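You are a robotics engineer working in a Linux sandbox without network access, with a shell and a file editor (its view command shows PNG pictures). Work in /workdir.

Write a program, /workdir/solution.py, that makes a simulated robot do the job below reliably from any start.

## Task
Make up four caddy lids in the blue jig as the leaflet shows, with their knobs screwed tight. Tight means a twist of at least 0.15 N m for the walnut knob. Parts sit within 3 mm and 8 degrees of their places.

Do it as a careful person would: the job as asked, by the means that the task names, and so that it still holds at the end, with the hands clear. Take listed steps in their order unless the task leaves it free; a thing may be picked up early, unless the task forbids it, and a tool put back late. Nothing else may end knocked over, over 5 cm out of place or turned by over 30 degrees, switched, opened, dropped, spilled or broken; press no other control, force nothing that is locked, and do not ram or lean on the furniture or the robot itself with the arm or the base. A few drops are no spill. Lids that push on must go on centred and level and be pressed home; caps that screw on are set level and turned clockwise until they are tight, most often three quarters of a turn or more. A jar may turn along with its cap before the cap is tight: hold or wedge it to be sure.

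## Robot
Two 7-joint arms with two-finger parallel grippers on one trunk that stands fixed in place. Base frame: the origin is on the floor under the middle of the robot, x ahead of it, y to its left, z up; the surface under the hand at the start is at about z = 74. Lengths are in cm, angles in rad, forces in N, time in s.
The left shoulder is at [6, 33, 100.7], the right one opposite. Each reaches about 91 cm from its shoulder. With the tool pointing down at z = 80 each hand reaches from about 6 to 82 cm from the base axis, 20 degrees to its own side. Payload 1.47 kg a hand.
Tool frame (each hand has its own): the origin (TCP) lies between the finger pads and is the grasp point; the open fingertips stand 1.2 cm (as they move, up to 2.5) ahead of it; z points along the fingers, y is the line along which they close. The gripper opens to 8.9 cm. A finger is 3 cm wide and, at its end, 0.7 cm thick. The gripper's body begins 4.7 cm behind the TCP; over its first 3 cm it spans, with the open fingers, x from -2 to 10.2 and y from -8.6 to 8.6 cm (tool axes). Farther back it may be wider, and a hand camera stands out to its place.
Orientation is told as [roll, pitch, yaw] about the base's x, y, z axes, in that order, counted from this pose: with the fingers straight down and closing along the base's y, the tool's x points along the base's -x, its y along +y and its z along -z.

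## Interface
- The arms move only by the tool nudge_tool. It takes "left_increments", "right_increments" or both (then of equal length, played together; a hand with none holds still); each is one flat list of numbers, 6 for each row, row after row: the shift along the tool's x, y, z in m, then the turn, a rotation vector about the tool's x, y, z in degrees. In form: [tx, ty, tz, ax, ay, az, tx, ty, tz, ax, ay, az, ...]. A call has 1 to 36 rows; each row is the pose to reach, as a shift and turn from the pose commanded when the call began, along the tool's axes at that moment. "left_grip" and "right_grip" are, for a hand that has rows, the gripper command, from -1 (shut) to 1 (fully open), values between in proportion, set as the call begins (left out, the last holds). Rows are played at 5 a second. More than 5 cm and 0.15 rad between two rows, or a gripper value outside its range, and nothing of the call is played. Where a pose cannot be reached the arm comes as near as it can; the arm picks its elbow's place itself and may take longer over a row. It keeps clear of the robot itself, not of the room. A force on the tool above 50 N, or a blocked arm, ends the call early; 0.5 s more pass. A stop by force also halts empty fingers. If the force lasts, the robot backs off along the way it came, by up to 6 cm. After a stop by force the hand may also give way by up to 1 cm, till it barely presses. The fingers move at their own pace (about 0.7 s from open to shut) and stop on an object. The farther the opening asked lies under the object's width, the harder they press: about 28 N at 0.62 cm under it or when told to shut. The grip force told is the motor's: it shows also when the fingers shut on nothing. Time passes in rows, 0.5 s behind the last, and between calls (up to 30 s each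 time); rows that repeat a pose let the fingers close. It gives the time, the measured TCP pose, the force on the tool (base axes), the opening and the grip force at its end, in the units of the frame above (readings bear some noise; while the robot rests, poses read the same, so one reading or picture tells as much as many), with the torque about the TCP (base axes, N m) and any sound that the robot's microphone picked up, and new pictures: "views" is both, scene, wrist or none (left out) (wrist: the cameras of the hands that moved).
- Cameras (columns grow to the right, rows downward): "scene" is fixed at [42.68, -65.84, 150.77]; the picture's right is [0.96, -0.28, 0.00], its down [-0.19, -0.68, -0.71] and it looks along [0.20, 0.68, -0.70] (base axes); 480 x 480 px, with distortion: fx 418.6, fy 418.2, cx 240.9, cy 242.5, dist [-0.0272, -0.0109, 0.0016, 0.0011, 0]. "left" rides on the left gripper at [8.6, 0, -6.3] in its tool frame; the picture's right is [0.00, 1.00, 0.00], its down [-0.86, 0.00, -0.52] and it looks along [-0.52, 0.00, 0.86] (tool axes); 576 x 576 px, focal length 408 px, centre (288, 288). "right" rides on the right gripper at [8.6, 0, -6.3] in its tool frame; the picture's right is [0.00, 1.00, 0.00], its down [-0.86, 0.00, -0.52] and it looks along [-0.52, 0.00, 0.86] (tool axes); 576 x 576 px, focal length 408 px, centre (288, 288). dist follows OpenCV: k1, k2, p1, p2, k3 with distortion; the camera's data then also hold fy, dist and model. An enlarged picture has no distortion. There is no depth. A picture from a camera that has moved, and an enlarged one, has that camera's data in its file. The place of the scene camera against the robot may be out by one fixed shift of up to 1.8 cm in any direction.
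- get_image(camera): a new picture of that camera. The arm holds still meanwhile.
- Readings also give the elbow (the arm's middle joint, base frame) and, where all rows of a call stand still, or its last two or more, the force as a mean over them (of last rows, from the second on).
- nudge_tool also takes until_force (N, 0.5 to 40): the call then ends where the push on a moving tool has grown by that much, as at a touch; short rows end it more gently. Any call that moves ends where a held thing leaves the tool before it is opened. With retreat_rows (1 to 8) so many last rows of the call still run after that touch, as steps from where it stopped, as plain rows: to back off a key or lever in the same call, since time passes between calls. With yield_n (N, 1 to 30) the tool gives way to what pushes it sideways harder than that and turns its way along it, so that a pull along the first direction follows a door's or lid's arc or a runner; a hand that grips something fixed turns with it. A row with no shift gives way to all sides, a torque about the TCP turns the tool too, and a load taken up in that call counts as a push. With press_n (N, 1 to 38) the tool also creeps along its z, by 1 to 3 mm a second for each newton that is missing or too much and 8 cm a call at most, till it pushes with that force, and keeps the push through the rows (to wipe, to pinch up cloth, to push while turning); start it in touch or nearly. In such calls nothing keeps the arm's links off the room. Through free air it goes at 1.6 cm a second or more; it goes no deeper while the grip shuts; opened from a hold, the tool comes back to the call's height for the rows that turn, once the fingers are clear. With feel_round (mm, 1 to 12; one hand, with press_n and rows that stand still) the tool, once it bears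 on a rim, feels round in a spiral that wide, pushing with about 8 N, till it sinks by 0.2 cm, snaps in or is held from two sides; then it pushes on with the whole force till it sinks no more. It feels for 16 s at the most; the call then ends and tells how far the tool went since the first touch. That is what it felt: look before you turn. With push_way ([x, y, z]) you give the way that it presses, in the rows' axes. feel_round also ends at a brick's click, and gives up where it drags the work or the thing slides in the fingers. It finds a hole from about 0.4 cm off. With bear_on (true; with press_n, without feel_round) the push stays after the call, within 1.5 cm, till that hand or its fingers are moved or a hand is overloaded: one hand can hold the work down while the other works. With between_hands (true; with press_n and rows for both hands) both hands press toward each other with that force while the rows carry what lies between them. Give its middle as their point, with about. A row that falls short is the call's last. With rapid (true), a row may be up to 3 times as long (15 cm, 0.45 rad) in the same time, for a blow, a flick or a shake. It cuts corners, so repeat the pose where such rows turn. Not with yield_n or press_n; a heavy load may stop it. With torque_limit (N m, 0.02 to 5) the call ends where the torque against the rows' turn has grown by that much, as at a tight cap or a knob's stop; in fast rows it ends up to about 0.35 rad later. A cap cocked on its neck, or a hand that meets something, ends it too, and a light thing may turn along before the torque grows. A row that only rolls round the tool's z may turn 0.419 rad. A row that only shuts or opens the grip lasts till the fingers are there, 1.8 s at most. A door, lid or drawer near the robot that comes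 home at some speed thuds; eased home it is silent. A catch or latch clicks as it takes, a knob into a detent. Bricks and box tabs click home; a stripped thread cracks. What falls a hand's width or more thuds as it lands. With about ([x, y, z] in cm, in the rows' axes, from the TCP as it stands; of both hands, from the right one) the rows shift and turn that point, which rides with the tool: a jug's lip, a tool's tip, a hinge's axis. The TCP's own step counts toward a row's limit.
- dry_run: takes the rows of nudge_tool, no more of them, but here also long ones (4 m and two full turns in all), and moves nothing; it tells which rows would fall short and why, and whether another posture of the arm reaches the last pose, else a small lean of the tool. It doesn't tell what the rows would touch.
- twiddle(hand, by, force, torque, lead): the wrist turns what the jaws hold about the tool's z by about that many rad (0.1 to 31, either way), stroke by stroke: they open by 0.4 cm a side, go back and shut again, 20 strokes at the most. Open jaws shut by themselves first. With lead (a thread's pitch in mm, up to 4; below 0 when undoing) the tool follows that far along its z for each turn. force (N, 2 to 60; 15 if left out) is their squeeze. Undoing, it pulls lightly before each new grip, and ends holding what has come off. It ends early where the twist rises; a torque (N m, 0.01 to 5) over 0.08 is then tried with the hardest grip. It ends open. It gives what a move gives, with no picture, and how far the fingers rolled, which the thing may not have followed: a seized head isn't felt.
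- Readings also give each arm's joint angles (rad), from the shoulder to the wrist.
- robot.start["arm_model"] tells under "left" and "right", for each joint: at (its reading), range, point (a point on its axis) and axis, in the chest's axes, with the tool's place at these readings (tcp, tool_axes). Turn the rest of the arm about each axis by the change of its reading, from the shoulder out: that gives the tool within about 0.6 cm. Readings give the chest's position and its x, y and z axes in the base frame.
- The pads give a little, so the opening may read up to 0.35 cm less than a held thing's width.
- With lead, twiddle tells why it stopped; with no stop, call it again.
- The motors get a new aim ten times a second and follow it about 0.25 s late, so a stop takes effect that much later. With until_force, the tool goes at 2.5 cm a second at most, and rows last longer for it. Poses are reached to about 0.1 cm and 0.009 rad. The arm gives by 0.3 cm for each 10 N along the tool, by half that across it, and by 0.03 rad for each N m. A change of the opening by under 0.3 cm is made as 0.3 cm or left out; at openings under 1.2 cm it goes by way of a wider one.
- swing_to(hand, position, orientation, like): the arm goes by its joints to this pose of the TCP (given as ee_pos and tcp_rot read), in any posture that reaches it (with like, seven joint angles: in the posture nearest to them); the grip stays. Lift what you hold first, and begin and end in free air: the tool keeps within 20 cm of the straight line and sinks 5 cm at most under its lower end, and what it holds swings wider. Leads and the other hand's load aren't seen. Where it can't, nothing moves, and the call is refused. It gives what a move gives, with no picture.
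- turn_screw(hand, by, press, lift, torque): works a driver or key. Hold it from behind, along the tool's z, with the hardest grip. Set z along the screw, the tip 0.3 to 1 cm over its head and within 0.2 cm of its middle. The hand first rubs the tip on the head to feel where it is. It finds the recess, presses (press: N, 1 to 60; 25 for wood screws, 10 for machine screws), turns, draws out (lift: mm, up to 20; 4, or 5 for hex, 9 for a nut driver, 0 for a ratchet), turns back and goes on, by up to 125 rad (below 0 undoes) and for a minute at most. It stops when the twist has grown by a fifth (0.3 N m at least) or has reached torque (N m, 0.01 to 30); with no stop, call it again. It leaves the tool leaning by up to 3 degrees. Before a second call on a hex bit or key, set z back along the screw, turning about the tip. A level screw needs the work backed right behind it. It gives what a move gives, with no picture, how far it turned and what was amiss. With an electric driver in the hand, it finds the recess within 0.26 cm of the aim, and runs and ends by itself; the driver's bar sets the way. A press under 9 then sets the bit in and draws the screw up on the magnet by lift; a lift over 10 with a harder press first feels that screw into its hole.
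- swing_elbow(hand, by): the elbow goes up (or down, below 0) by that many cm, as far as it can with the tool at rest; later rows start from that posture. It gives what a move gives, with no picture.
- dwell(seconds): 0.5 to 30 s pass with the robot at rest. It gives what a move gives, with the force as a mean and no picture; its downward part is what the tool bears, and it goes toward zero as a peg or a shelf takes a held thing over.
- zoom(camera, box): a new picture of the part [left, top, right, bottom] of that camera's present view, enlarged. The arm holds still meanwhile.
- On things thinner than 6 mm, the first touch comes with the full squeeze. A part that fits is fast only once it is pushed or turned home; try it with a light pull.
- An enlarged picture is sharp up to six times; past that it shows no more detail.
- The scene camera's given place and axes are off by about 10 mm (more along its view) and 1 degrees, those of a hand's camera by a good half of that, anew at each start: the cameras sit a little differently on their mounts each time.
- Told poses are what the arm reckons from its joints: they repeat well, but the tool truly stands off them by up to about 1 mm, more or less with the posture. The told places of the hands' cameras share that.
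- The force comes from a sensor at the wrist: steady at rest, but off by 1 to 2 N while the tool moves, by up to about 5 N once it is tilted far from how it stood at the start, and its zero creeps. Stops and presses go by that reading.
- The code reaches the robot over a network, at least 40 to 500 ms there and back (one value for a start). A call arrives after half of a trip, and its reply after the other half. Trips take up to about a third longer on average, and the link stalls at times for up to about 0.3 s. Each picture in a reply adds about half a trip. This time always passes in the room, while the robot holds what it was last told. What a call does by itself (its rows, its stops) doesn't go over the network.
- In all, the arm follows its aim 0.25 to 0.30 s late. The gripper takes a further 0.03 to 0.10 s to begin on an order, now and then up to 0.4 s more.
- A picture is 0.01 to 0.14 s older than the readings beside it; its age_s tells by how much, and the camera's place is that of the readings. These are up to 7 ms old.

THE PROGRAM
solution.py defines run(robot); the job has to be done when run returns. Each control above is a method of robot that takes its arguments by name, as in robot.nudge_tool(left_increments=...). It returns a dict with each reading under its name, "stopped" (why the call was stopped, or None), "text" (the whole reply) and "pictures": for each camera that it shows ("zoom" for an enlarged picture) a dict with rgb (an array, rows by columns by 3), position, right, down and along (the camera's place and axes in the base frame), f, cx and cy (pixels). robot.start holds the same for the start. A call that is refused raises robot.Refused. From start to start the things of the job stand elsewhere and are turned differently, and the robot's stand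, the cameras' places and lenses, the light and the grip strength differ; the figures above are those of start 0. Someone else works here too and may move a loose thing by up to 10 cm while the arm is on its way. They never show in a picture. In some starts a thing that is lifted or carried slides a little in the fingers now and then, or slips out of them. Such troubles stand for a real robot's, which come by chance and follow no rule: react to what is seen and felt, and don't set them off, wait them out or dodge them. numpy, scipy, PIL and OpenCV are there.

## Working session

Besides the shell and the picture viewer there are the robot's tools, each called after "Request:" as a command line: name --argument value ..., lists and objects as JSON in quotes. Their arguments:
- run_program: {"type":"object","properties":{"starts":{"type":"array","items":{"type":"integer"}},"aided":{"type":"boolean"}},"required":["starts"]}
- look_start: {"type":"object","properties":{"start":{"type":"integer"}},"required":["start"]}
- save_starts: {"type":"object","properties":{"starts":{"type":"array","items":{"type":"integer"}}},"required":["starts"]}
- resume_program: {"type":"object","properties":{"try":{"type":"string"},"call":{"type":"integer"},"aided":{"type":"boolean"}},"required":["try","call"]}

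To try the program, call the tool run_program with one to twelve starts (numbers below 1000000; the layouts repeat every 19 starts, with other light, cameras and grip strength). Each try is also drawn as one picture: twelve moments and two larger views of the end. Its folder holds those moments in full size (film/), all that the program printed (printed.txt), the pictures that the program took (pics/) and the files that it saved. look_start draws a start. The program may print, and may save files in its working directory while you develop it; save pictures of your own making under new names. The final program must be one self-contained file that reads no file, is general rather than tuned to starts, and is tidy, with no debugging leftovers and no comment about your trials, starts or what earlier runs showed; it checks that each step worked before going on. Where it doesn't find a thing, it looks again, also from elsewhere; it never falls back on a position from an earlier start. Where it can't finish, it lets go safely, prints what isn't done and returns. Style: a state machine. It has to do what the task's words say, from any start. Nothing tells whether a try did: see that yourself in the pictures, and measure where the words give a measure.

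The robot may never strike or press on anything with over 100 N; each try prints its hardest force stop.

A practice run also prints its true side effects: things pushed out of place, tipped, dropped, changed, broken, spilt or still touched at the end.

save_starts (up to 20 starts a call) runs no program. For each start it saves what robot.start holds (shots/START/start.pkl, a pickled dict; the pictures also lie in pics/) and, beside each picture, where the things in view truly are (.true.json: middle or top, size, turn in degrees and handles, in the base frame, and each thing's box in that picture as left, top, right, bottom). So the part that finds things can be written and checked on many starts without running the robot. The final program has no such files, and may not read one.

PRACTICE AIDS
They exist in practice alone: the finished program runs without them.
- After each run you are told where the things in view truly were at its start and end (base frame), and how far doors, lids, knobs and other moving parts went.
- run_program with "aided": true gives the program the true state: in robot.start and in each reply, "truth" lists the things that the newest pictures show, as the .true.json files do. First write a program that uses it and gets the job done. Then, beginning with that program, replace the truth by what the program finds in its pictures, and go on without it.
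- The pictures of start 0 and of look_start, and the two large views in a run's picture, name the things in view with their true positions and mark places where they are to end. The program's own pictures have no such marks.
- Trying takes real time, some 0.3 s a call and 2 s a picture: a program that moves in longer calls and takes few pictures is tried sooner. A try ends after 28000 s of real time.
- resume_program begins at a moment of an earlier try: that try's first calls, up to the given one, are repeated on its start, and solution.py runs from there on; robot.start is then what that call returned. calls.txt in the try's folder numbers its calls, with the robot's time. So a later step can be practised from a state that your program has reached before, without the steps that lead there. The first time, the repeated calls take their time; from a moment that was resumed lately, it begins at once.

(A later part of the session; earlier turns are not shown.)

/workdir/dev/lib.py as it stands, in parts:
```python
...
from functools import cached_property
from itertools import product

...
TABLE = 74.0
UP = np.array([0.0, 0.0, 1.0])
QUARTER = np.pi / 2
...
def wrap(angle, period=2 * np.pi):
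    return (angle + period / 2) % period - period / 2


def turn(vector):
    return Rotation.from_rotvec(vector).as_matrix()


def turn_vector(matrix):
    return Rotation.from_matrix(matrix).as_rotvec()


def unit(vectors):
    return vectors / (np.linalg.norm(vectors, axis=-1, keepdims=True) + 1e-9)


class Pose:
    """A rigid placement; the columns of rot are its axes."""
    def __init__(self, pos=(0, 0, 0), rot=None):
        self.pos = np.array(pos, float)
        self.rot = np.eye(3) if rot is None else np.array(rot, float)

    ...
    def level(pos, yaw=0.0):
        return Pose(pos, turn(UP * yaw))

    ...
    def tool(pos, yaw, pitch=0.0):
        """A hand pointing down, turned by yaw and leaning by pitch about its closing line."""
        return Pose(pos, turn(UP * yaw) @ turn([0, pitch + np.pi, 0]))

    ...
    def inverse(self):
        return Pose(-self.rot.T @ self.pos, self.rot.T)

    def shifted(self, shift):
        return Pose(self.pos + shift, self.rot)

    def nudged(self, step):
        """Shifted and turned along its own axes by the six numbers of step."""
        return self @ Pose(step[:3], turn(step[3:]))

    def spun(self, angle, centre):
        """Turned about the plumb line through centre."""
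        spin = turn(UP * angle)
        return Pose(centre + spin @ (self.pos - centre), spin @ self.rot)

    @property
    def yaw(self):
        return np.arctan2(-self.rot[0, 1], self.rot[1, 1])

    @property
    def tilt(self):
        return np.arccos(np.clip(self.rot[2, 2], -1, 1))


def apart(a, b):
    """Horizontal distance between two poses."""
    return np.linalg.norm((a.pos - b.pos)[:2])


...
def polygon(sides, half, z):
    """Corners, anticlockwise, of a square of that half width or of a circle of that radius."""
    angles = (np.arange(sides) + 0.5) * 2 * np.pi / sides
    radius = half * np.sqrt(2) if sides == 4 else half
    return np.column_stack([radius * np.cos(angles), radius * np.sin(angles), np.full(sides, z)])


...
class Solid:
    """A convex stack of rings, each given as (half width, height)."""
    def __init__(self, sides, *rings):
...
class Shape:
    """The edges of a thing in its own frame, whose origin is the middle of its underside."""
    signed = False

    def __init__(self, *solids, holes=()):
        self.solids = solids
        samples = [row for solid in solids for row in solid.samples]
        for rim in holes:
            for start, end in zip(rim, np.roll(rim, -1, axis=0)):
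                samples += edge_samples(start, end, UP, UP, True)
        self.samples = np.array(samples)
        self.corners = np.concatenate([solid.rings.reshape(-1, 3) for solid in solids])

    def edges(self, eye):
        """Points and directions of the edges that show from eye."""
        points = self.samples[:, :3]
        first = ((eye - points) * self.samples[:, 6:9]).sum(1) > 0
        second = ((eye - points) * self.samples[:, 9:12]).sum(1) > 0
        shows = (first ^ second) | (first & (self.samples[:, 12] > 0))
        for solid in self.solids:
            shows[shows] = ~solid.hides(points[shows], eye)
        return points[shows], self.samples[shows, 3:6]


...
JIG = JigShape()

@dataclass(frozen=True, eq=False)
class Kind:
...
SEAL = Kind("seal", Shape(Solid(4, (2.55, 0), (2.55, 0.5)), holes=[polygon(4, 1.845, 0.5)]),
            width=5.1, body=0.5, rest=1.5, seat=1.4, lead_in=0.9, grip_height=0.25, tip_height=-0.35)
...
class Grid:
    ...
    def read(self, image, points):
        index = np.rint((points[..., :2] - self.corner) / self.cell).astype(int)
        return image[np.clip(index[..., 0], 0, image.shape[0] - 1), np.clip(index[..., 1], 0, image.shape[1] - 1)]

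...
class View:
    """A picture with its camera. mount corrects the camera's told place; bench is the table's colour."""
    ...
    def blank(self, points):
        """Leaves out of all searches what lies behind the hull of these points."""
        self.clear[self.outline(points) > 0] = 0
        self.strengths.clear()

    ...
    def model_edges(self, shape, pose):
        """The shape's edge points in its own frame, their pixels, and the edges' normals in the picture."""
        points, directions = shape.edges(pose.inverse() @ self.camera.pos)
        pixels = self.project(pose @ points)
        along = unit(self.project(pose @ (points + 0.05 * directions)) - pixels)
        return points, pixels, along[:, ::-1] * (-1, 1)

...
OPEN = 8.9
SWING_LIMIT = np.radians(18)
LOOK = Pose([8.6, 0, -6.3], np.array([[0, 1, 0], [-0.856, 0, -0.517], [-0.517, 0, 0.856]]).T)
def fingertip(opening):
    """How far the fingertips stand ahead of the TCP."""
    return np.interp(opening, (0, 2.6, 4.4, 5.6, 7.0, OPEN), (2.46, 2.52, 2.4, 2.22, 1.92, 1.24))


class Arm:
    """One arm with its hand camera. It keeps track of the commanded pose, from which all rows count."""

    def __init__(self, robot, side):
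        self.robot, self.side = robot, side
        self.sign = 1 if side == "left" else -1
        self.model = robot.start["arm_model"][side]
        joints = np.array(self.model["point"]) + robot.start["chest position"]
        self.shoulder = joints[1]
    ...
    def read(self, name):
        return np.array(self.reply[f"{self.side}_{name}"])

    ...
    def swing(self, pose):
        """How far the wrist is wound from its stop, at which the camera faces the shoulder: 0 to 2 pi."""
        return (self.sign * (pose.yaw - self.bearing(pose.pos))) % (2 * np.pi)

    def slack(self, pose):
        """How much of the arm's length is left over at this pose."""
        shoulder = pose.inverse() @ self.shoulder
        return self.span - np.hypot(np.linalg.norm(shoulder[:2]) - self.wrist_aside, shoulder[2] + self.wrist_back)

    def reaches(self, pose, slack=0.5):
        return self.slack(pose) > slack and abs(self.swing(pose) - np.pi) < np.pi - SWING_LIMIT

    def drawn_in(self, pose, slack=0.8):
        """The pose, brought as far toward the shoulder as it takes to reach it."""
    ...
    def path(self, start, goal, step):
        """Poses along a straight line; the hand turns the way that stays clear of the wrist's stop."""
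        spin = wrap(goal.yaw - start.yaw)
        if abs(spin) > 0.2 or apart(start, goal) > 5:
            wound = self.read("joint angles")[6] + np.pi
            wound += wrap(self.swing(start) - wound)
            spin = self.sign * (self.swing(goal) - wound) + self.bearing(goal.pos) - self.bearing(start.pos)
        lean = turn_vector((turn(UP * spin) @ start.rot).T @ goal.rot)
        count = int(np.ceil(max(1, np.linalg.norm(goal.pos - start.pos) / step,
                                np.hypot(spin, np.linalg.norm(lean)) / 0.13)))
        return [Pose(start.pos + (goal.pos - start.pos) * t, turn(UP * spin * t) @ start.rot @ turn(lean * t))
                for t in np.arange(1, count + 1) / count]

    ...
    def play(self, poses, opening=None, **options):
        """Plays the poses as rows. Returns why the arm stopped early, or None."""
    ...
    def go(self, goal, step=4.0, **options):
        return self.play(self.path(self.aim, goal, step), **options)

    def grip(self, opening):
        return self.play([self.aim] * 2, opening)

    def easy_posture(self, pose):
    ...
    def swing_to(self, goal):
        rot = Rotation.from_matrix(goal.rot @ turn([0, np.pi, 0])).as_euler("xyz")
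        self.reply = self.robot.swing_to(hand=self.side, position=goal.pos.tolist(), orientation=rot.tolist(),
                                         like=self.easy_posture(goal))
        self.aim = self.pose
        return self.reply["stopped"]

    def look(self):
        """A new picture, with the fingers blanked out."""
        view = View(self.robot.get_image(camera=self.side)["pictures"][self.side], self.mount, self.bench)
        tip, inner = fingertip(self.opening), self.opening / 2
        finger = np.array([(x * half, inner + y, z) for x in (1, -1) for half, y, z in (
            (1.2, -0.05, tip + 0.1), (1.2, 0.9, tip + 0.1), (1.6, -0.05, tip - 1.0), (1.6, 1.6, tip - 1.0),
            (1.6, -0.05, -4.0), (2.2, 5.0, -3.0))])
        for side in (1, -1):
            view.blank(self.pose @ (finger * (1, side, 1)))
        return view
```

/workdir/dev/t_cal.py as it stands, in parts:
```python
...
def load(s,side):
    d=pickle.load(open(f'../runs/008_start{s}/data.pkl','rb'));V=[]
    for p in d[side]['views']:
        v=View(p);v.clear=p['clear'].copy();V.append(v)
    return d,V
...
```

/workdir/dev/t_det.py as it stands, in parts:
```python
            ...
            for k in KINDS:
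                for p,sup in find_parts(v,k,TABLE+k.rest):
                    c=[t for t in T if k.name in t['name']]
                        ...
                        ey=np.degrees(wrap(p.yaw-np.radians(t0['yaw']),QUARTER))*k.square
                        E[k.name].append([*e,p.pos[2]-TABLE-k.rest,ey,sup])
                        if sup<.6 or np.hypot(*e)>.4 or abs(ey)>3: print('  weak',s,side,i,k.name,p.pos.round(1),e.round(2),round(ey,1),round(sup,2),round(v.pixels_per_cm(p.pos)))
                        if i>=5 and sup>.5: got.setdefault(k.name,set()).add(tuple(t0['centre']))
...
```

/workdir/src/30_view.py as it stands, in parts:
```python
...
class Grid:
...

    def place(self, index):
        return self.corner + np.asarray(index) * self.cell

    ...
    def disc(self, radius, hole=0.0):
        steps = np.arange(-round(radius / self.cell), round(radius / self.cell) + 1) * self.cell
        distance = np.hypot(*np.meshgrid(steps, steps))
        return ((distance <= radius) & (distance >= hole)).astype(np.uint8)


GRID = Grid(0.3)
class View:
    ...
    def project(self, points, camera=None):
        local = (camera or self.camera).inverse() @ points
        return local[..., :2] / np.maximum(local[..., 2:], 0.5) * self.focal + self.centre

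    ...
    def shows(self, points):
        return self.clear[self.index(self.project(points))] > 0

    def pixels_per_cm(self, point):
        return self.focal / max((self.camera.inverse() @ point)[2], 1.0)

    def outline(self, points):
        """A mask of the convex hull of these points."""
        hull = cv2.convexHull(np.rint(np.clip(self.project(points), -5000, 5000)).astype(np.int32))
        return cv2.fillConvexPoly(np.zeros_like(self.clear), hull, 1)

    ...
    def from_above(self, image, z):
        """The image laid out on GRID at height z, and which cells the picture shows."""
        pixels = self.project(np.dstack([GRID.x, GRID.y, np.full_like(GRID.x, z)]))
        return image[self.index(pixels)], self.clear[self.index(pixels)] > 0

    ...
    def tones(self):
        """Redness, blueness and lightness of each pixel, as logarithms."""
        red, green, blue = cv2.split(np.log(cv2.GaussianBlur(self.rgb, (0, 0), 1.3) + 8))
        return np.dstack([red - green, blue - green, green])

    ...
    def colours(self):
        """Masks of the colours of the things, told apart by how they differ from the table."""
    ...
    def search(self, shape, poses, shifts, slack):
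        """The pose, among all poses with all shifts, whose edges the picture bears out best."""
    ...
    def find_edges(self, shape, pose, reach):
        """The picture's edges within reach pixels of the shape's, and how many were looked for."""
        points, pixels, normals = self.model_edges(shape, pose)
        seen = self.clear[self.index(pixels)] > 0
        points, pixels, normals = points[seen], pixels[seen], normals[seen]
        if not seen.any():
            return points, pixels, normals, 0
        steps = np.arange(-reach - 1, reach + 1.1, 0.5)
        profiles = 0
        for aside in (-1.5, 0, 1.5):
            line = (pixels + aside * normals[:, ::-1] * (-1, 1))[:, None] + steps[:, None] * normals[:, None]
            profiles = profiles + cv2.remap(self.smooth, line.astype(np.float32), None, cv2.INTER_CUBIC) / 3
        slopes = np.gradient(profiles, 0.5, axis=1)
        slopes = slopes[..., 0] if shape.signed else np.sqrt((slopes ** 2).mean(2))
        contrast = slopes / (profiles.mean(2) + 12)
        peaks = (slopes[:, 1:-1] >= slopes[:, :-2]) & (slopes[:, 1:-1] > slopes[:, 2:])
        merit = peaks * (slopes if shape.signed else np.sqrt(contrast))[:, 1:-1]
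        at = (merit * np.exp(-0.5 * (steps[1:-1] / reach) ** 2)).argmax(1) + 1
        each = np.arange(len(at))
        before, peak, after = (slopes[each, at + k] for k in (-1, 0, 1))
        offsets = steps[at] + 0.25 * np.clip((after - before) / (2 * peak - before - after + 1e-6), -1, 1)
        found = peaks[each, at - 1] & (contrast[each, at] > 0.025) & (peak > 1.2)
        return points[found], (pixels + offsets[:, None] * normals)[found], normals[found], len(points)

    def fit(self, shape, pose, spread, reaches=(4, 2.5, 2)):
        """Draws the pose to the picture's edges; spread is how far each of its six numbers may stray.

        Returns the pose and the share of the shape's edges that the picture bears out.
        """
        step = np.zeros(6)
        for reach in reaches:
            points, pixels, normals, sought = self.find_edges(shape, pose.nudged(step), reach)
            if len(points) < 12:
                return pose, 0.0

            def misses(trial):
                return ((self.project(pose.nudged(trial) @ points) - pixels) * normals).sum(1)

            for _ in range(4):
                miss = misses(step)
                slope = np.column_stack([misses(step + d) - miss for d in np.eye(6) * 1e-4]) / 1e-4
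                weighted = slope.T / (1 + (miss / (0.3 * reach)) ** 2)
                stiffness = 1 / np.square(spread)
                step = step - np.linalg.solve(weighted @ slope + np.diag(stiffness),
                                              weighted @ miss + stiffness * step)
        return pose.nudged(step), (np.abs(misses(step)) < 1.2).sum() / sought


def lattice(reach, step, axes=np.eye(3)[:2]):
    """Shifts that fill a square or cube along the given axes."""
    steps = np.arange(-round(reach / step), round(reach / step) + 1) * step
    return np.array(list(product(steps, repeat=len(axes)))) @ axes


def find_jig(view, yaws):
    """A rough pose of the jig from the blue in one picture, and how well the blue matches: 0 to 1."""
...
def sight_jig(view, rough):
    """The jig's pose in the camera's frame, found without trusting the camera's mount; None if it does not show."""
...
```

```bash
cd /workdir; cat > src/35_find.py <<'EOF'


def pin_down(view, kind, rough, reach):
    """The pose of a level part that lies within reach of rough, at any turn, and the picture's support for it."""
    turns = np.radians(np.arange(0, 90, 6)) if kind.square else [0]
    spread = (0.5, 0.5, 0.08, 0.004, 0.004, 0.1 if kind.square else 1e-4)
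    poses = [Pose.level(rough, yaw) for yaw in turns]
    return max((view.fit(kind.shape, view.search(kind.shape, poses, lattice(share * reach, 0.15), 0.12), spread)
                for share in (0.3, 1)), key=lambda fitted: fitted[1])


def find_parts(view, kind, floor):
    """Poses of the parts of this kind that the picture shows standing at about the height floor."""
    def share(mask, kernel):
        return cv2.filter2D(np.float32(mask), -1, kernel / kernel.sum())

    z, half = floor + 0.7 * kind.body, kind.width / 2
    colour, seen = view.from_above(view.colours[kind.name], z)
    colour &= seen
    around = GRID.disc(1.5 * half + 1.6, 1.5 * half + 0.7)
    match = share(colour, GRID.disc(half + 0.3, 1.9)) / 0.7 - 2 * share(colour, GRID.disc(1.4)) if kind is SEAL \
        else share(colour, GRID.disc(0.9 * half))
    match -= 1.5 * share(colour, around)
    match[np.hypot(GRID.x - view.camera.pos[0], GRID.y - view.camera.pos[1]) > 1.7 * (view.camera.pos[2] - z)] = 0
    alone = share(view.from_above(view.colours["table"], z)[0] | ~seen, around)
    found = []
    for _ in range(10):
        index = np.unravel_index(match.argmax(), match.shape)
        if match[index] < 0.4:
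            break
        cv2.circle(match, (int(index[1]), int(index[0])), round(1.6 * half / GRID.cell), 0, -1)
        pose, support = pin_down(view, kind, [*GRID.place(index), floor], 0.9)
        if view.shows(pose @ kind.shape.corners).mean() > 0.7 and support > (0.78 if alone[index] < 0.7 else 0.55):
            found.append((pose, support))
    return found
EOF
sed -i 's/np.sqrt(contrast))/np.sqrt(np.abs(contrast)))/' src/30_view.py
cat src/[1-4]*.py > dev/lib.py; cd dev; sed -i 's/np.hypot(\*e)>.4/np.hypot(*e)>.5/' t_det.py; time OMP_NUM_THREADS=1 python t_det.py | head -40
```

```text
  false 0 right 5 knob [104.5  18.6  74. ] 0.75
0 {'core': 4, 'seal': 4, 'knob': 4, 'top': 4}
  false 5 right 6 core [ 72.4 -19.   74. ] 0.6
5 {'core': 4, 'seal': 4, 'top': 4, 'knob': 4}
12 {'core': 4, 'seal': 4, 'top': 4, 'knob': 4}
  false 7 left 0 knob [61.2  8.3 74. ] 0.58
7 {'core': 4, 'seal': 4, 'top': 4, 'knob': 4}
  false 16 left 1 knob [70.4 23.2 74. ] 0.56
  false 16 right 0 knob [66.1 23.8 74. ] 0.6
  false 16 right 5 knob [64.8 24.5 74. ] 0.57
16 {'core': 4, 'seal': 4, 'knob': 4, 'top': 4}
  false 9 left 0 knob [50.   6.4 74. ] 0.57
  false 9 right 0 knob [50.   6.4 74. ] 0.56
9 {'core': 4, 'seal': 4, 'top': 4, 'knob': 4}
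core 61 [-0.08  0.08 -0.02  0.02  0.86] [0.1  0.07 0.03 0.41 0.07]
seal 53 [-0.11  0.08 -0.   -0.08  0.91] [0.14 0.1  0.01 0.34 0.04]
top 72 [-0.06  0.01 -0.03 -0.05  0.96] [0.1  0.1  0.02 0.27 0.06]
knob 103 [-0.05  0.05  0.    0.    0.84] [0.1  0.1  0.02 0.   0.08]
real	0m46.273s
user	0m45.555s
sys	0m0.515s
```

```bash
cd /workdir; python - <<'EOF'
p='/workdir/src/20_shapes.py';s=open(p).read()
s=s.replace('''    def __init__(self, *solids, holes=()):
        self.solids = solids
''','''    def __init__(self, *solids, holes=(), behind=()):
        self.solids = (*solids, *behind)
''')
s=s.replace('''"""The edges of a thing in its own frame, whose origin is the middle of its underside."""''','''"""The edges of a thing in its own frame, save those that it or the solids of behind hide."""''')
s=s[:s.index('@dataclass(frozen=True, eq=False)')]+'''def core_solids(z):
    """Base, step and stud of a core whose underside is at z."""
    return (Solid(4, (2.2, z + 0.08), (2.2, z + 1.38)), Solid(4, (1.8, z + 1.38), (1.8, z + 2.1), (1.66, z + 2.29)),
            Solid(8, (0.3, z + 2.29), (0.3, z + 3.58), (0.21, z + 3.7)))


@dataclass(frozen=True, eq=False)
class Kind:
    """A kind of part. Its frame's origin is the middle of its underside, and heights count from there."""
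    name: str
    shape: Shape        # on its own
    seated: Shape       # as it shows on the parts that went in before it
    width: float        # across the faces that are gripped
    body: float         # height without the stud
    height: float       # height with the stud
    seat: float         # how far over the pocket's floor it comes to rest
    lead_in: float      # how far over its seat it may first touch
    tip_height: float   # the fingertips' lowest point
    squeeze: float      # how far under its width the fingers are asked to go
    square: bool = True


CORE_SHAPE = Shape(*core_solids(0))
RING, LID = Solid(4, (2.55, 0), (2.55, 0.5)), Solid(4, (2.8, 0), (2.8, 1.2))
KNOB_SHAPE = Shape(Solid(24, (0.87, 0), (0.87, 0.4)), Solid(24, (0.87, 0.4), (1.3, 0.85), (1.3, 2.2), (1.03, 2.6)))
CORE = Kind("core", CORE_SHAPE, CORE_SHAPE,
            width=4.4, body=2.3, height=3.7, seat=0.0, lead_in=0.7, tip_height=0.8, squeeze=1.6)
SEAL = Kind("seal", Shape(RING, holes=[polygon(4, 1.845, 0.5)]), Shape(RING, core_solids(-1.4)[2]),
            width=5.1, body=0.5, height=0.5, seat=1.4, lead_in=0.9, tip_height=-0.4, squeeze=0.45)
TOP = Kind("top", Shape(LID, holes=[polygon(12, 0.4, 1.2)]), Shape(LID, core_solids(-1.9)[2]),
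           width=5.6, body=1.2, height=1.2, seat=1.9, lead_in=1.8, tip_height=0.25, squeeze=1.2)
KNOB = Kind("knob", KNOB_SHAPE, KNOB_SHAPE,
            width=2.6, body=2.6, height=2.6, seat=3.63, lead_in=0.2, tip_height=0.5, squeeze=2.6, square=False)
KINDS = (CORE, SEAL, TOP, KNOB)
RAILS = 1.5
'''
open(p,'w').write(s)
EOF
sed -i 's/TABLE+k.rest/TABLE+1.5*(k is SEAL)/; s/-TABLE-k.rest/-TABLE-1.5*(k is SEAL)/' dev/t_det.py
cat src/[1-4]*.py > dev/lib.py; cd dev; cat > t_held.py <<'EOF'
from lib import *
import pickle,time
np.set_printoptions(suppress=True,linewidth=200)
mount=np.r_[-0.01,-0.39,1.34,np.radians([0.108,-0.332,-0.729])]
def get(name):
    d=pickle.load(open(f'../runs/004_start4/{name}.pkl','rb'));v=View(d,mount);P=Pose(*d['pose'])
    tip,inner=fingertip(d['width']),d['width']/2
    finger = np.array([(x * half, inner + y, z) for x in (1, -1) for half, y, z in (
            (1.2, -0.05, tip + 0.2), (1.2, 0.9, tip + 0.2), (1.6, -0.05, tip - 1.0), (1.6, 1.6, tip - 1.0),
            (1.6, -0.05, -4.0), (2.2, 5.0, -3.0))])
    for s in(1,-1): v.blank(P@(finger*(1,s,1)))
    return d,v,P
def draw(v,items,size=520):
    im=np.ascontiguousarray(cv2.resize((255*(v.rgb/255)**.7).astype(np.uint8),None,fx=2,fy=2))
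    for shape,p,c in items:
        for q in v.model_edges(shape,p)[1]: cv2.circle(im,tuple(np.rint(q*2+.5).astype(int)),2,c,-1)
    m=cv2.resize(v.clear,None,fx=2,fy=2);im[m==0]=im[m==0]*.7+(0,0,60)
    return im[300:1152,250:900]
if __name__=='__main__':
  ims=[]
  for k in KINDS:
    for st in('up','p3','p0'):
        d,v,P=get(f'{k.name}_{st}')
        t=min([t for t in d['truth'] if k.name in t['name']],key=lambda t:np.linalg.norm(P.pos-t['centre']))
        T=Pose.level([*t['centre'][:2],t['foot_top_z'][0]],P.yaw)
        t0=time.time()
        E=T.nudged(np.array([.3,0,.3,0,0.1,0]))
        poses=[E.nudged(np.array([0,0,0,0,a,0])) for a in np.radians(np.arange(-20,21,4))]
        p=v.search(k.shape,poses,lattice(1,.08,P.rot.T[[0,2]]),.08)
        p,sup=v.fit(k.shape,p,(.3,.08,.3,.02,.1,.02 if k.square else 1e-4),reaches=(6,4,2.5,2))
        e=T.inverse()@p
        print(k.name,st,e.pos.round(2),np.degrees(turn_vector(e.rot)).round(1),round(sup,2),(P.inverse()@p).pos.round(2),round(time.time()-t0,2))
        if st=='p3': ims.append(draw(v,[(k.shape,p,(255,0,0))]))
  cv2.imwrite('../tmp/a.png',cv2.resize(np.hstack(ims),None,fx=.75,fy=.75,interpolation=cv2.INTER_AREA)[...,::-1])
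EOF
OMP_NUM_THREADS=1 python t_held.py
```

```text
core up [ 0.5   0.05 -0.77] [-1.4 -2.   0.5] 0.57 [-0.55 -0.    4.03] 0.15
core p3 [ 0.65  0.02 -0.9 ] [-0.7 -1.3  0.7] 0.75 [-0.7   0.01  4.22] 0.11
core p0 [ 0.6   0.01 -0.85] [-0.7 -1.1  0.4] 0.57 [-0.61 -0.01  4.17] 0.11
seal up [ 0.52  0.13 -0.72] [-1.2  0.3  1.3] 0.8 [-0.58  0.09  2.93] 0.09
seal p3 [ 0.52  0.11 -0.72] [-0.7  0.5  1.3] 0.79 [-0.59  0.03  2.91] 0.08
seal p0 [ 0.27  0.04 -0.52] [-0.9  1.8  0.7] 0.63 [-0.35  0.02  2.27] 0.09
top up [ 0.09 -0.02 -0.05] [-0.1  0.1  0.3] 1.0 [-0.14  0.01  2.51] 0.09
top p3 [ 0.05 -0.04 -0.08] [-0.2  0.2  0.4] 0.88 [-0.1  -0.    2.53] 0.08
top p0 [ 0.16 -0.03 -0.08] [-0.3 -0.   0.3] 0.82 [-0.12  0.    2.54] 0.09
knob up [-0.14 -0.01  0.05] [-0.1 -0.6 -0. ] 0.84 [0.02 0.03 3.39] 0.1
knob p3 [-0.08 -0.06  0.1 ] [ 0.4 -0.3  0. ] 0.82 [-0.03  0.01  3.43] 0.09
knob p0 [-0.07  0.01  0.13] [-0.   1.3 -0. ] 0.71 [0.08 0.   3.39] 0.09
```

View /workdir/tmp/a.png

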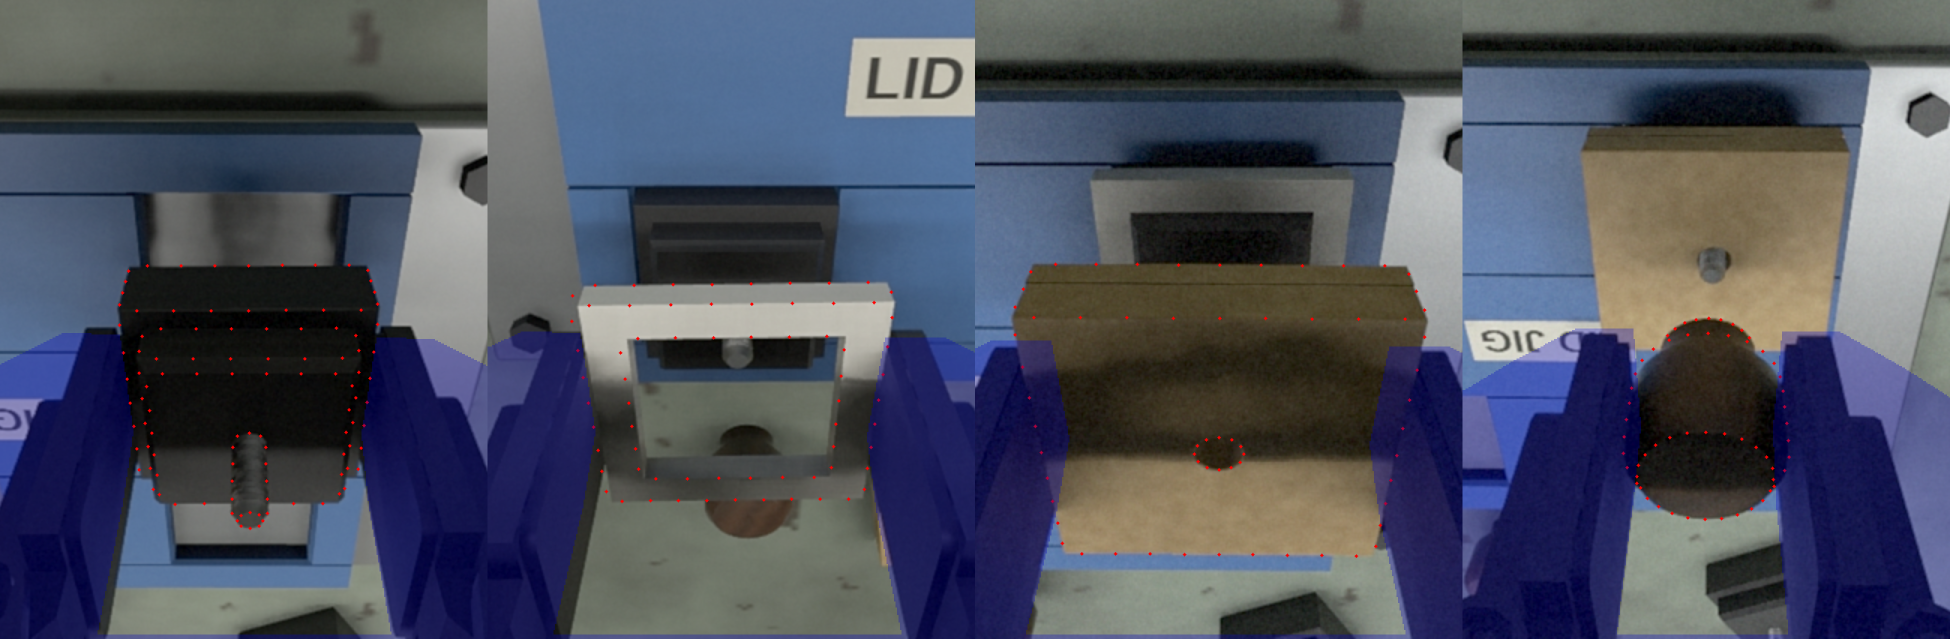

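```bash
cd /workdir; grep -n "twist\|turned\|went" runs/00[5-7]_start4/printed.txt | head -5 | cut -c1-250; sed -n '/def run/,$p' runs/007_start4/solution.py | head -60; tail -22 runs/006_start4/printed.txt | cut -c1-200
```

```text
runs/005_start4/printed.txt:25:299 tw r [53.15 10.7  81.84]  the twist at the wrist rose to the torque asked for F [0.1, 0.0, 0.0] [0.0, 0.03, -0.01] w 3.83 0.1 q [ 0.6  0.7  0.2  1.4 -0.1  1.   0.2] ['fingers rolled: 3.194', 'strokes: 4', 'stopped: 
def run(robot):
    a=A(robot);D=np.radians;h='right';P=[53.2,10.8]
    def knob():
        r=robot.get_image(camera='scene')
        print('    ',[(t['name'][-4:],t['centre'],t['yaw'],t['tilt'],t['foot_top_z']) for t in r['truth'] if abs(t['centre'][0]-53.2)+abs(t['centre'][1]-10.8)<2 and t['name'] in('walnut knob','lid core')])
        return [t['foot_top_z'][0] for t in r['truth'] if abs(t['centre'][0]-53.2)+abs(t['centre'][1]-10.8)<2 and t['name'] in('lid core')]
    def n(rows,tag,**k):
        r=a.upd(robot.nudge_tool(right_increments=[float(x) for x in np.ravel(rows)],**k))
        print(tag,r['right_ee_pos'],r['right_force'],r['right_moment'],str(r['stopped'])[:30],[l[:90] for l in r['text'].split('\n') if not l.startswith(('left','right','chest','time','stopped'))])
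    for off in [.45,.3,.2,.13,0]:
        print('OFF',off)
        a.move(h,[53.2,10.8-off,82.6],D(0))
        n([[0,0,.0005*k,0,0,0] for k in range(1,24)],'touch',until_force=3);knob()
        n([[0,0,.0007,0,0,0]]*3,'press');knob()
        n([[0,0,0,0,0,20*k] for k in range(1,5)]+[[0,0,0,0,0,80]]*2,'turn');knob()
        n([[0,0,-.001*k,0,0,0] for k in range(1,6)]+[[0,0,-.005,0,0,0]]*2,'lift');z=knob()
        if z and z[0]>74.95:
            n([[0,0,.001*k,0,0,0] for k in range(1,5)],'down')
            n([[0,0,0,0,0,-20*k] for k in range(1,6)],'unturn')
            n([[0,0,-.001*k,0,0,0] for k in range(1,5)],'lift');z=knob()
            if z[0]>74.95: break
        n([[0,0,-.005,0,0,0]],'up')
7 -99 [0.01, -0.01, 0.16] [0.4, 0.3, -0.1] 28.2 None []
8 -109 [-0.02, -0.02, 0.2] [0.2, 0.1, -0.1] 28.0 None []
     [('core', [53.2, 10.8, 76.7], 89.0, 0), ('knob', [53.2, 10.8, 79.2], 130.0, 0)]
9 -119 [-0.01, 0.02, 0.21] [0.3, 0.2, 0.0] 28.7 None []
10 -130 [-0.02, 0.03, 0.09] [-0.2, 0.1, 0.0] 28.1 None []
11 -139 [-0.01, 0.01, 0.21] [0.5, 0.2, -0.2] 27.6 None []
     [('core', [53.2, 10.8, 76.6], 89.0, 0), ('knob', [53.2, 10.8, 79.2], 122.0, 0)]
12 -150 [-0.01, 0.04, 0.14] [0.6, 0.0, 0.0] 28.1 None []
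13 -160 [-0.03, 0.03, 0.15] [0.2, -0.1, 0.0] 27.6 None []
14 -170 [0.0, 0.01, 0.17] [0.3, -0.1, -0.1] 27.9 None []
     [('core', [53.2, 10.8, 76.6], 89.0, 0), ('knob', [53.2, 10.8, 79.2], 121.0, 0)]
15 -180 [-0.01, -0.03, 0.09] [1.7, -0.7, -0.2] 27.5 None []
16 171 [0.0, 0.0, 0.21] [0.0, -0.4, 0.0] 27.6 None []
17 160 [-0.01, 0.01, 0.11] [0.5, -0.1, 0.0] 28.0 None []
     [('core', [53.2, 10.8, 76.7], 89.0, 0), ('knob', [53.2, 10.8, 79.2], 121.0, 0)]
18 151 [-0.01, 0.02, 0.22] [0.1, 0.0, 0.1] 27.8 None []
19 141 [0.02, 0.04, 0.16] [0.0, 0.2, 0.1] 27.3 None []
20 130 [-0.02, 0.03, 0.17] [0.4, -0.5, 0.0] 28.1 None []
     [('core', [53.2, 10.8, 76.7], 89.0, 0), ('knob', [53.2, 10.8, 79.2], 120.0, 0)]
21 120 [0.0, 0.03, 0.16] [0.2, -0.1, -0.1] 27.5 None []
308 grip4.00 r [53.21 10.8  81.39]  None F [0.1, 0.1, -0.1] [-0.02, 0.02, 0.0] w 3.97 0.0 q [ 0.8  0.8 -0.1  1.4  0.1  1.   1.7] []
     [('core', [53.2, 10.8, 76.6], 89.0, 0), ('knob', [53.2, 10.8, 79.2], 120.0, 0)]
```

```bash
cd /workdir; cat > src/35_find.py <<'EOF'


def pin_down(view, kind, rough, reach):
    """The pose of a level part that lies within reach of rough, at any turn, and the picture's support for it."""
    turns = np.radians(np.arange(0, 90, 6)) if kind.square else [0]
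    spread = (0.5, 0.5, 0.08, 0.004, 0.004, 0.1 if kind.square else 1e-4)
    poses = [Pose.level(rough, yaw) for yaw in turns]
    return max((view.fit(kind.shape, view.search(kind.shape, poses, lattice(share * reach, 0.15), 0.12), spread)
                for share in (0.3, 1)), key=lambda fitted: fitted[1])


def find_parts(view, kind, floor):
    """Poses of the parts of this kind that the picture shows standing at about the height floor."""
    def share(mask, kernel):
        return cv2.filter2D(np.float32(mask), -1, kernel / kernel.sum())

    z, half = floor + 0.7 * kind.body, kind.width / 2
    colour, seen = view.from_above(view.colours[kind.name], z)
    colour &= seen
    around = GRID.disc(1.5 * half + 1.6, 1.5 * half + 0.7)
    match = share(colour, GRID.disc(half + 0.3, 1.9)) / 0.7 - 2 * share(colour, GRID.disc(1.4)) if kind is SEAL \
        else share(colour, GRID.disc(0.9 * half))
    match -= 1.5 * share(colour, around)
    match[~view.commands(GRID.points(z))] = 0
    alone = share(view.from_above(view.colours["table"], z)[0] | ~seen, around)
    found = []
    for _ in range(10):
        index = np.unravel_index(match.argmax(), match.shape)
        if match[index] < 0.4:
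            break
        cv2.circle(match, (int(index[1]), int(index[0])), round(1.6 * half / GRID.cell), 0, -1)
        pose, support = pin_down(view, kind, [*GRID.place(index), floor], 0.9)
        if view.shows(pose @ kind.shape.corners).mean() > 0.7 and support > (0.78 if alone[index] < 0.7 else 0.62):
            found.append(pose)
    return found


def find_held(view, kind, expected):
    """The pose of a part between the fingers, which may have slid along them, and the support for it."""
    poses = [expected.nudged([0, 0, 0, 0, pitch, 0]) for pitch in np.radians(np.arange(-20, 21, 4))]
    pose = view.search(kind.shape, poses, lattice(1.0, 0.08, expected.rot.T[[0, 2]]), 0.08)
    spread = (0.3, 0.15, 0.3, 0.01, 0.1, 0.02 if kind.square else 1e-4)
    return max((view.fit(kind.shape, start, spread) for start in (expected, pose)), key=lambda fitted: fitted[1])


def find_seated(view, kind, expected, play):
    """The pose of a part in the jig, within about play of where it belongs, and the support for it."""
    pose = view.search(kind.seated, [expected], lattice(play, 0.06), 0.08)
    return view.fit(kind.seated, pose, (0.3, 0.3, play / 3, play / 30, play / 30, 0.05 if kind.square else 1e-4))
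EOF
python - <<'EOF'
p='/workdir/src/30_view.py';s=open(p).read()
s=s.replace('''    def place(self, index):''','''    def points(self, z):
        return np.dstack([self.x, self.y, np.full_like(self.x, z)])

    def place(self, index):''')
s=s.replace("pixels = self.project(np.dstack([GRID.x, GRID.y, np.full_like(GRID.x, z)]))","pixels = self.project(GRID.points(z))")
s=s.replace('''    def pixels_per_cm(self, point):''','''    def commands(self, points):
        """Whether the camera looks down on the points steeply enough to make out parts there."""
        offset = self.camera.pos - points
        return np.linalg.norm(offset[..., :2], axis=-1) < 1.7 * offset[..., 2]

    def pixels_per_cm(self, point):''')
s=s.replace('''    def fit(self, shape, pose, spread, reaches=(4, 2.5, 2)):''','''    def fit(self, shape, pose, spread, reaches=None):''')
s=s.replace('''        for reach in reaches:
            points, pixels, normals, sought''','''        for reach in reaches or (max(4, 0.2 * self.pixels_per_cm(pose.pos)), 3.5, 2.5, 2):
            points, pixels, normals, sought''')
open(p,'w').write(s)
p='/workdir/src/10_head.py';s=open(p).read()
s=s.replace("return self @ Pose(step[:3], turn(step[3:]))","return self @ Pose(step[:3], turn(np.array(step[3:], float)))")
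s=s.replace('''def apart(a, b):''','''class Setback(Exception):
    """A step did not work out."""


def apart(a, b):''')
s=s.replace('''    @property
    def yaw(self):''','''    def backed(self, distance):
        """Drawn back along its own z."""
        return self.shifted(-distance * self.rot[:, 2])

    def at_height(self, z):
        return Pose([*self.pos[:2], z], self.rot)

    @property
    def yaw(self):''')
open(p,'w').write(s)
p='/workdir/src/20_shapes.py';s=open(p).read()
s=s.replace('''    tip_height: float   # the fingertips' lowest point
''','''    tip_height: float   # the fingertips' lowest point
    face_top: float     # where the gripped faces end
''')
s=s.replace("tip_height=0.8, squeeze","tip_height=0.8, face_top=1.38, squeeze").replace("tip_height=-0.4, squeeze=0.45","tip_height=-0.4, face_top=0.5, squeeze=0.7").replace("tip_height=0.25, squeeze","tip_height=0.25, face_top=1.2, squeeze").replace("tip_height=0.5, squeeze=2.6, square=False)","tip_height=0.5, face_top=2.2, squeeze=2.6,\n            square=False)")
s=s.replace("RAILS = 1.5\n","RAILS = 1.5          # height of the rails on which the seals are laid out\nTHREAD = 0.53        # how far a knob sinks from the thread's start till it is tight\nPITCH = 0.1          # how far it sinks in one turn\n")
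open(p,'w').write(s)

p='/workdir/src/40_arm.py';s=open(p).read()
s=s.replace('''class Arm:''','''def finger_points(opening, sections):
    """Points over both fingers, from sections of (half width, depth outward of the pad, way behind the tip)."""
    return np.array([(share * half, side * (opening / 2 + depth), fingertip(opening) - back)
                     for half, depth, back in sections for share in np.linspace(-1, 1, 5) for side in (1, -1)])


def hand_points(opening):
    """Points over the sides of the fingers, the gripper's body and the camera that may meet something."""
    fingers = finger_points(opening, ((1.2, 0, 0), (1.2, 0.7, 0), (1.5, 1.3, 1.5), (1.5, 2.0, 3.5), (2, 4.2, 6.8)))
    body = [(x, y, z) for x, z in ((2.2, -4.5), (-2.2, -4.5), (-4, -8), (-7, -13)) for y in (-3, 0, 3)]
    camera = list(product((6.5, 8.5, 10.4), (-2.5, 0, 2.5), (-4.4, -9)))
    return np.concatenate([fingers, body, camera])


def grasp(kind, part, yaw, pitch):
    """The tool's pose at which the pads bear on the middle of a level part."""
    hand = Pose.tool((0, 0, 0), yaw, pitch)
    pad = hand @ np.array([(x, 0, fingertip(kind.width) - back)
                           for x in np.linspace(-1.2, 1.2, 13) for back in np.arange(0, 3, 0.1)])
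    rise = kind.tip_height - pad[:, 2].min()
    bearing = pad[(pad[:, 2] + rise > 0) & (pad[:, 2] + rise < kind.face_top)]
    return hand.shifted(part.pos + [*-bearing[:, :2].mean(0), rise])


class Arm:''')
s=s.replace('''            wound = self.read("joint angles")[6] + np.pi
            wound += wrap(self.swing(start) - wound)
''','''            wound = self.read("joint angles")[6] + np.pi if start is self.aim else np.pi
            wound += wrap(self.swing(start) - wound)
''')
s=s[:s.index("        tip, inner = fingertip(self.opening)")]+'''        sections = ((1.2, -0.05, -0.25), (1.2, 0.9, -0.25), (1.6, -0.05, 1), (1.6, 1.6, 1), (1.6, -0.05, 6), (2.2, 5, 5))
        fingers = finger_points(self.opening, sections)
        for side in (1, -1):
            view.blank(self.pose @ fingers[fingers[:, 1] * side > 0])
        return view
'''
s=s.replace('''    def grip(self, opening):
        return self.play([self.aim] * 2, opening)
''','''    def can_play(self, poses):
        some = poses[::-1][::int(np.ceil(len(poses) / 36))][::-1]
        return "would fall short" not in self.robot.dry_run(**self.rows(some))["text"]

    def grip(self, opening):
        """Moves the fingers and waits until they rest."""
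        for _ in range(3):
            before = self.opening
            self.play([self.aim] * 2, opening)
            if abs(self.opening - opening) < 0.2 or float(self.read("grip_force")) > 8:
                break
            if abs(self.opening - before) < 0.05:
                break

    def holds(self, kind):
        return kind.width - kind.squeeze + 0.3 < self.opening < kind.width + 0.35
''')
open(p,'w').write(s)
EOF
cat > src/50_bench.py <<'EOF'


# ---------------------------------------------------------------- the table

@dataclass(eq=False)
class Part:
    kind: Kind
    pose: Pose
    detail: float = 0.0     # pixels per cm of the picture that gave the pose


def box(pose, half_x, half_y, top):
    return (*pose.pos[:2], pose.yaw, half_x, half_y, top)


def box_gaps(points, boxes):
    """Distances from each point to each box; boxes stand on the table."""
    x, y, yaw, half_x, half_y, top = np.transpose(boxes)
    dx, dy, cos, sin = points[:, :1] - x, points[:, 1:2] - y, np.cos(yaw), np.sin(yaw)
    beyond = np.array([np.abs(cos * dx + sin * dy) - half_x, np.abs(cos * dy - sin * dx) - half_y, points[:, 2:] - top])
    return np.linalg.norm(np.maximum(beyond, 0), axis=0)


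def seat_of(jig, pocket, kind):
    return jig @ Pose(JIG.POCKETS[pocket] + UP * kind.seat)


def table_colour(views, jig):
    """The tones of the table, taken from a band round the jig."""
    local = np.abs(jig.inverse() @ GRID.points(TABLE))[..., :2]
    band = (local < np.add(JIG.PLATE, 8)).all(2) & (local > np.add(JIG.PLATE, 1.5)).any(2)
    laid_out = [view.from_above(view.tones, TABLE) for view in views]
    return np.median(np.concatenate([tones[band & seen] for tones, seen in laid_out]), axis=0)


class Bench:
    """What is known of the table: the loose parts, what the pockets hold, and what stands in the way."""
    GRAZE = 0.4     # the fingertips are meant to come close to the table and the jig, so these count as that much lower

    def __init__(self, jig):
        self.jig = jig
        self.loose = []
        self.stacks = [0] * len(JIG.POCKETS)
        self.rails = []
        self.rail_yaw = None
        self.bare = np.zeros(GRID.x.shape, bool)
        self.low = np.zeros(GRID.x.shape, bool)
        self.from_tall = np.full(GRID.x.shape, np.inf)
        self.mark_low(jig, np.hypot(*JIG.PLATE) + 1)

    def missing(self, kind):
        """How many parts of this kind are neither in the jig nor known on the table."""
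        return sum(count <= KINDS.index(kind) for count in self.stacks) - len(self.parts(kind))

    def parts(self, kind):
        return [part for part in self.loose if part.kind is kind]

    def mark_low(self, pose, radius):
        self.low |= np.hypot(GRID.x - pose.pos[0], GRID.y - pose.pos[1]) < radius

    def hide_stacks(self, view, jig, but=None):
        for pocket, count in enumerate(self.stacks):
            if count and pocket != but:
                view.blank(np.concatenate([seat_of(jig, pocket, kind) @ (kind.shape.corners * 1.05)
                                           for kind in KINDS[:count]]))

    def note_table(self, view):
        """Adds the bare table that the picture shows. Whatever large thing hides the rest counts as tall."""
        table, seen = view.from_above(view.colours["table"], TABLE)
        self.bare |= cv2.morphologyEx(np.uint8(table & seen), cv2.MORPH_OPEN, GRID.disc(0.9)) > 0
        known = self.bare | self.low
        tall = cv2.morphologyEx(np.uint8(~known), cv2.MORPH_OPEN, GRID.disc(4.5))
        tall &= np.maximum.accumulate(tall == 0, axis=0)
        self.from_tall = cv2.distanceTransform(1 - tall, cv2.DIST_L2, 5) * GRID.cell

    def note_parts(self, view, kind):
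        """Brings the list of loose parts up to date with the picture. Returns those that it shows."""
        shown = []
        for floor in (TABLE + RAILS, TABLE) if kind is SEAL else (TABLE,):
            for pose in find_parts(view, kind, floor):
                if any(apart(pose, part.pose) < kind.width for part in shown):
                    continue
                seen = Part(kind, pose, view.pixels_per_cm(pose.pos))
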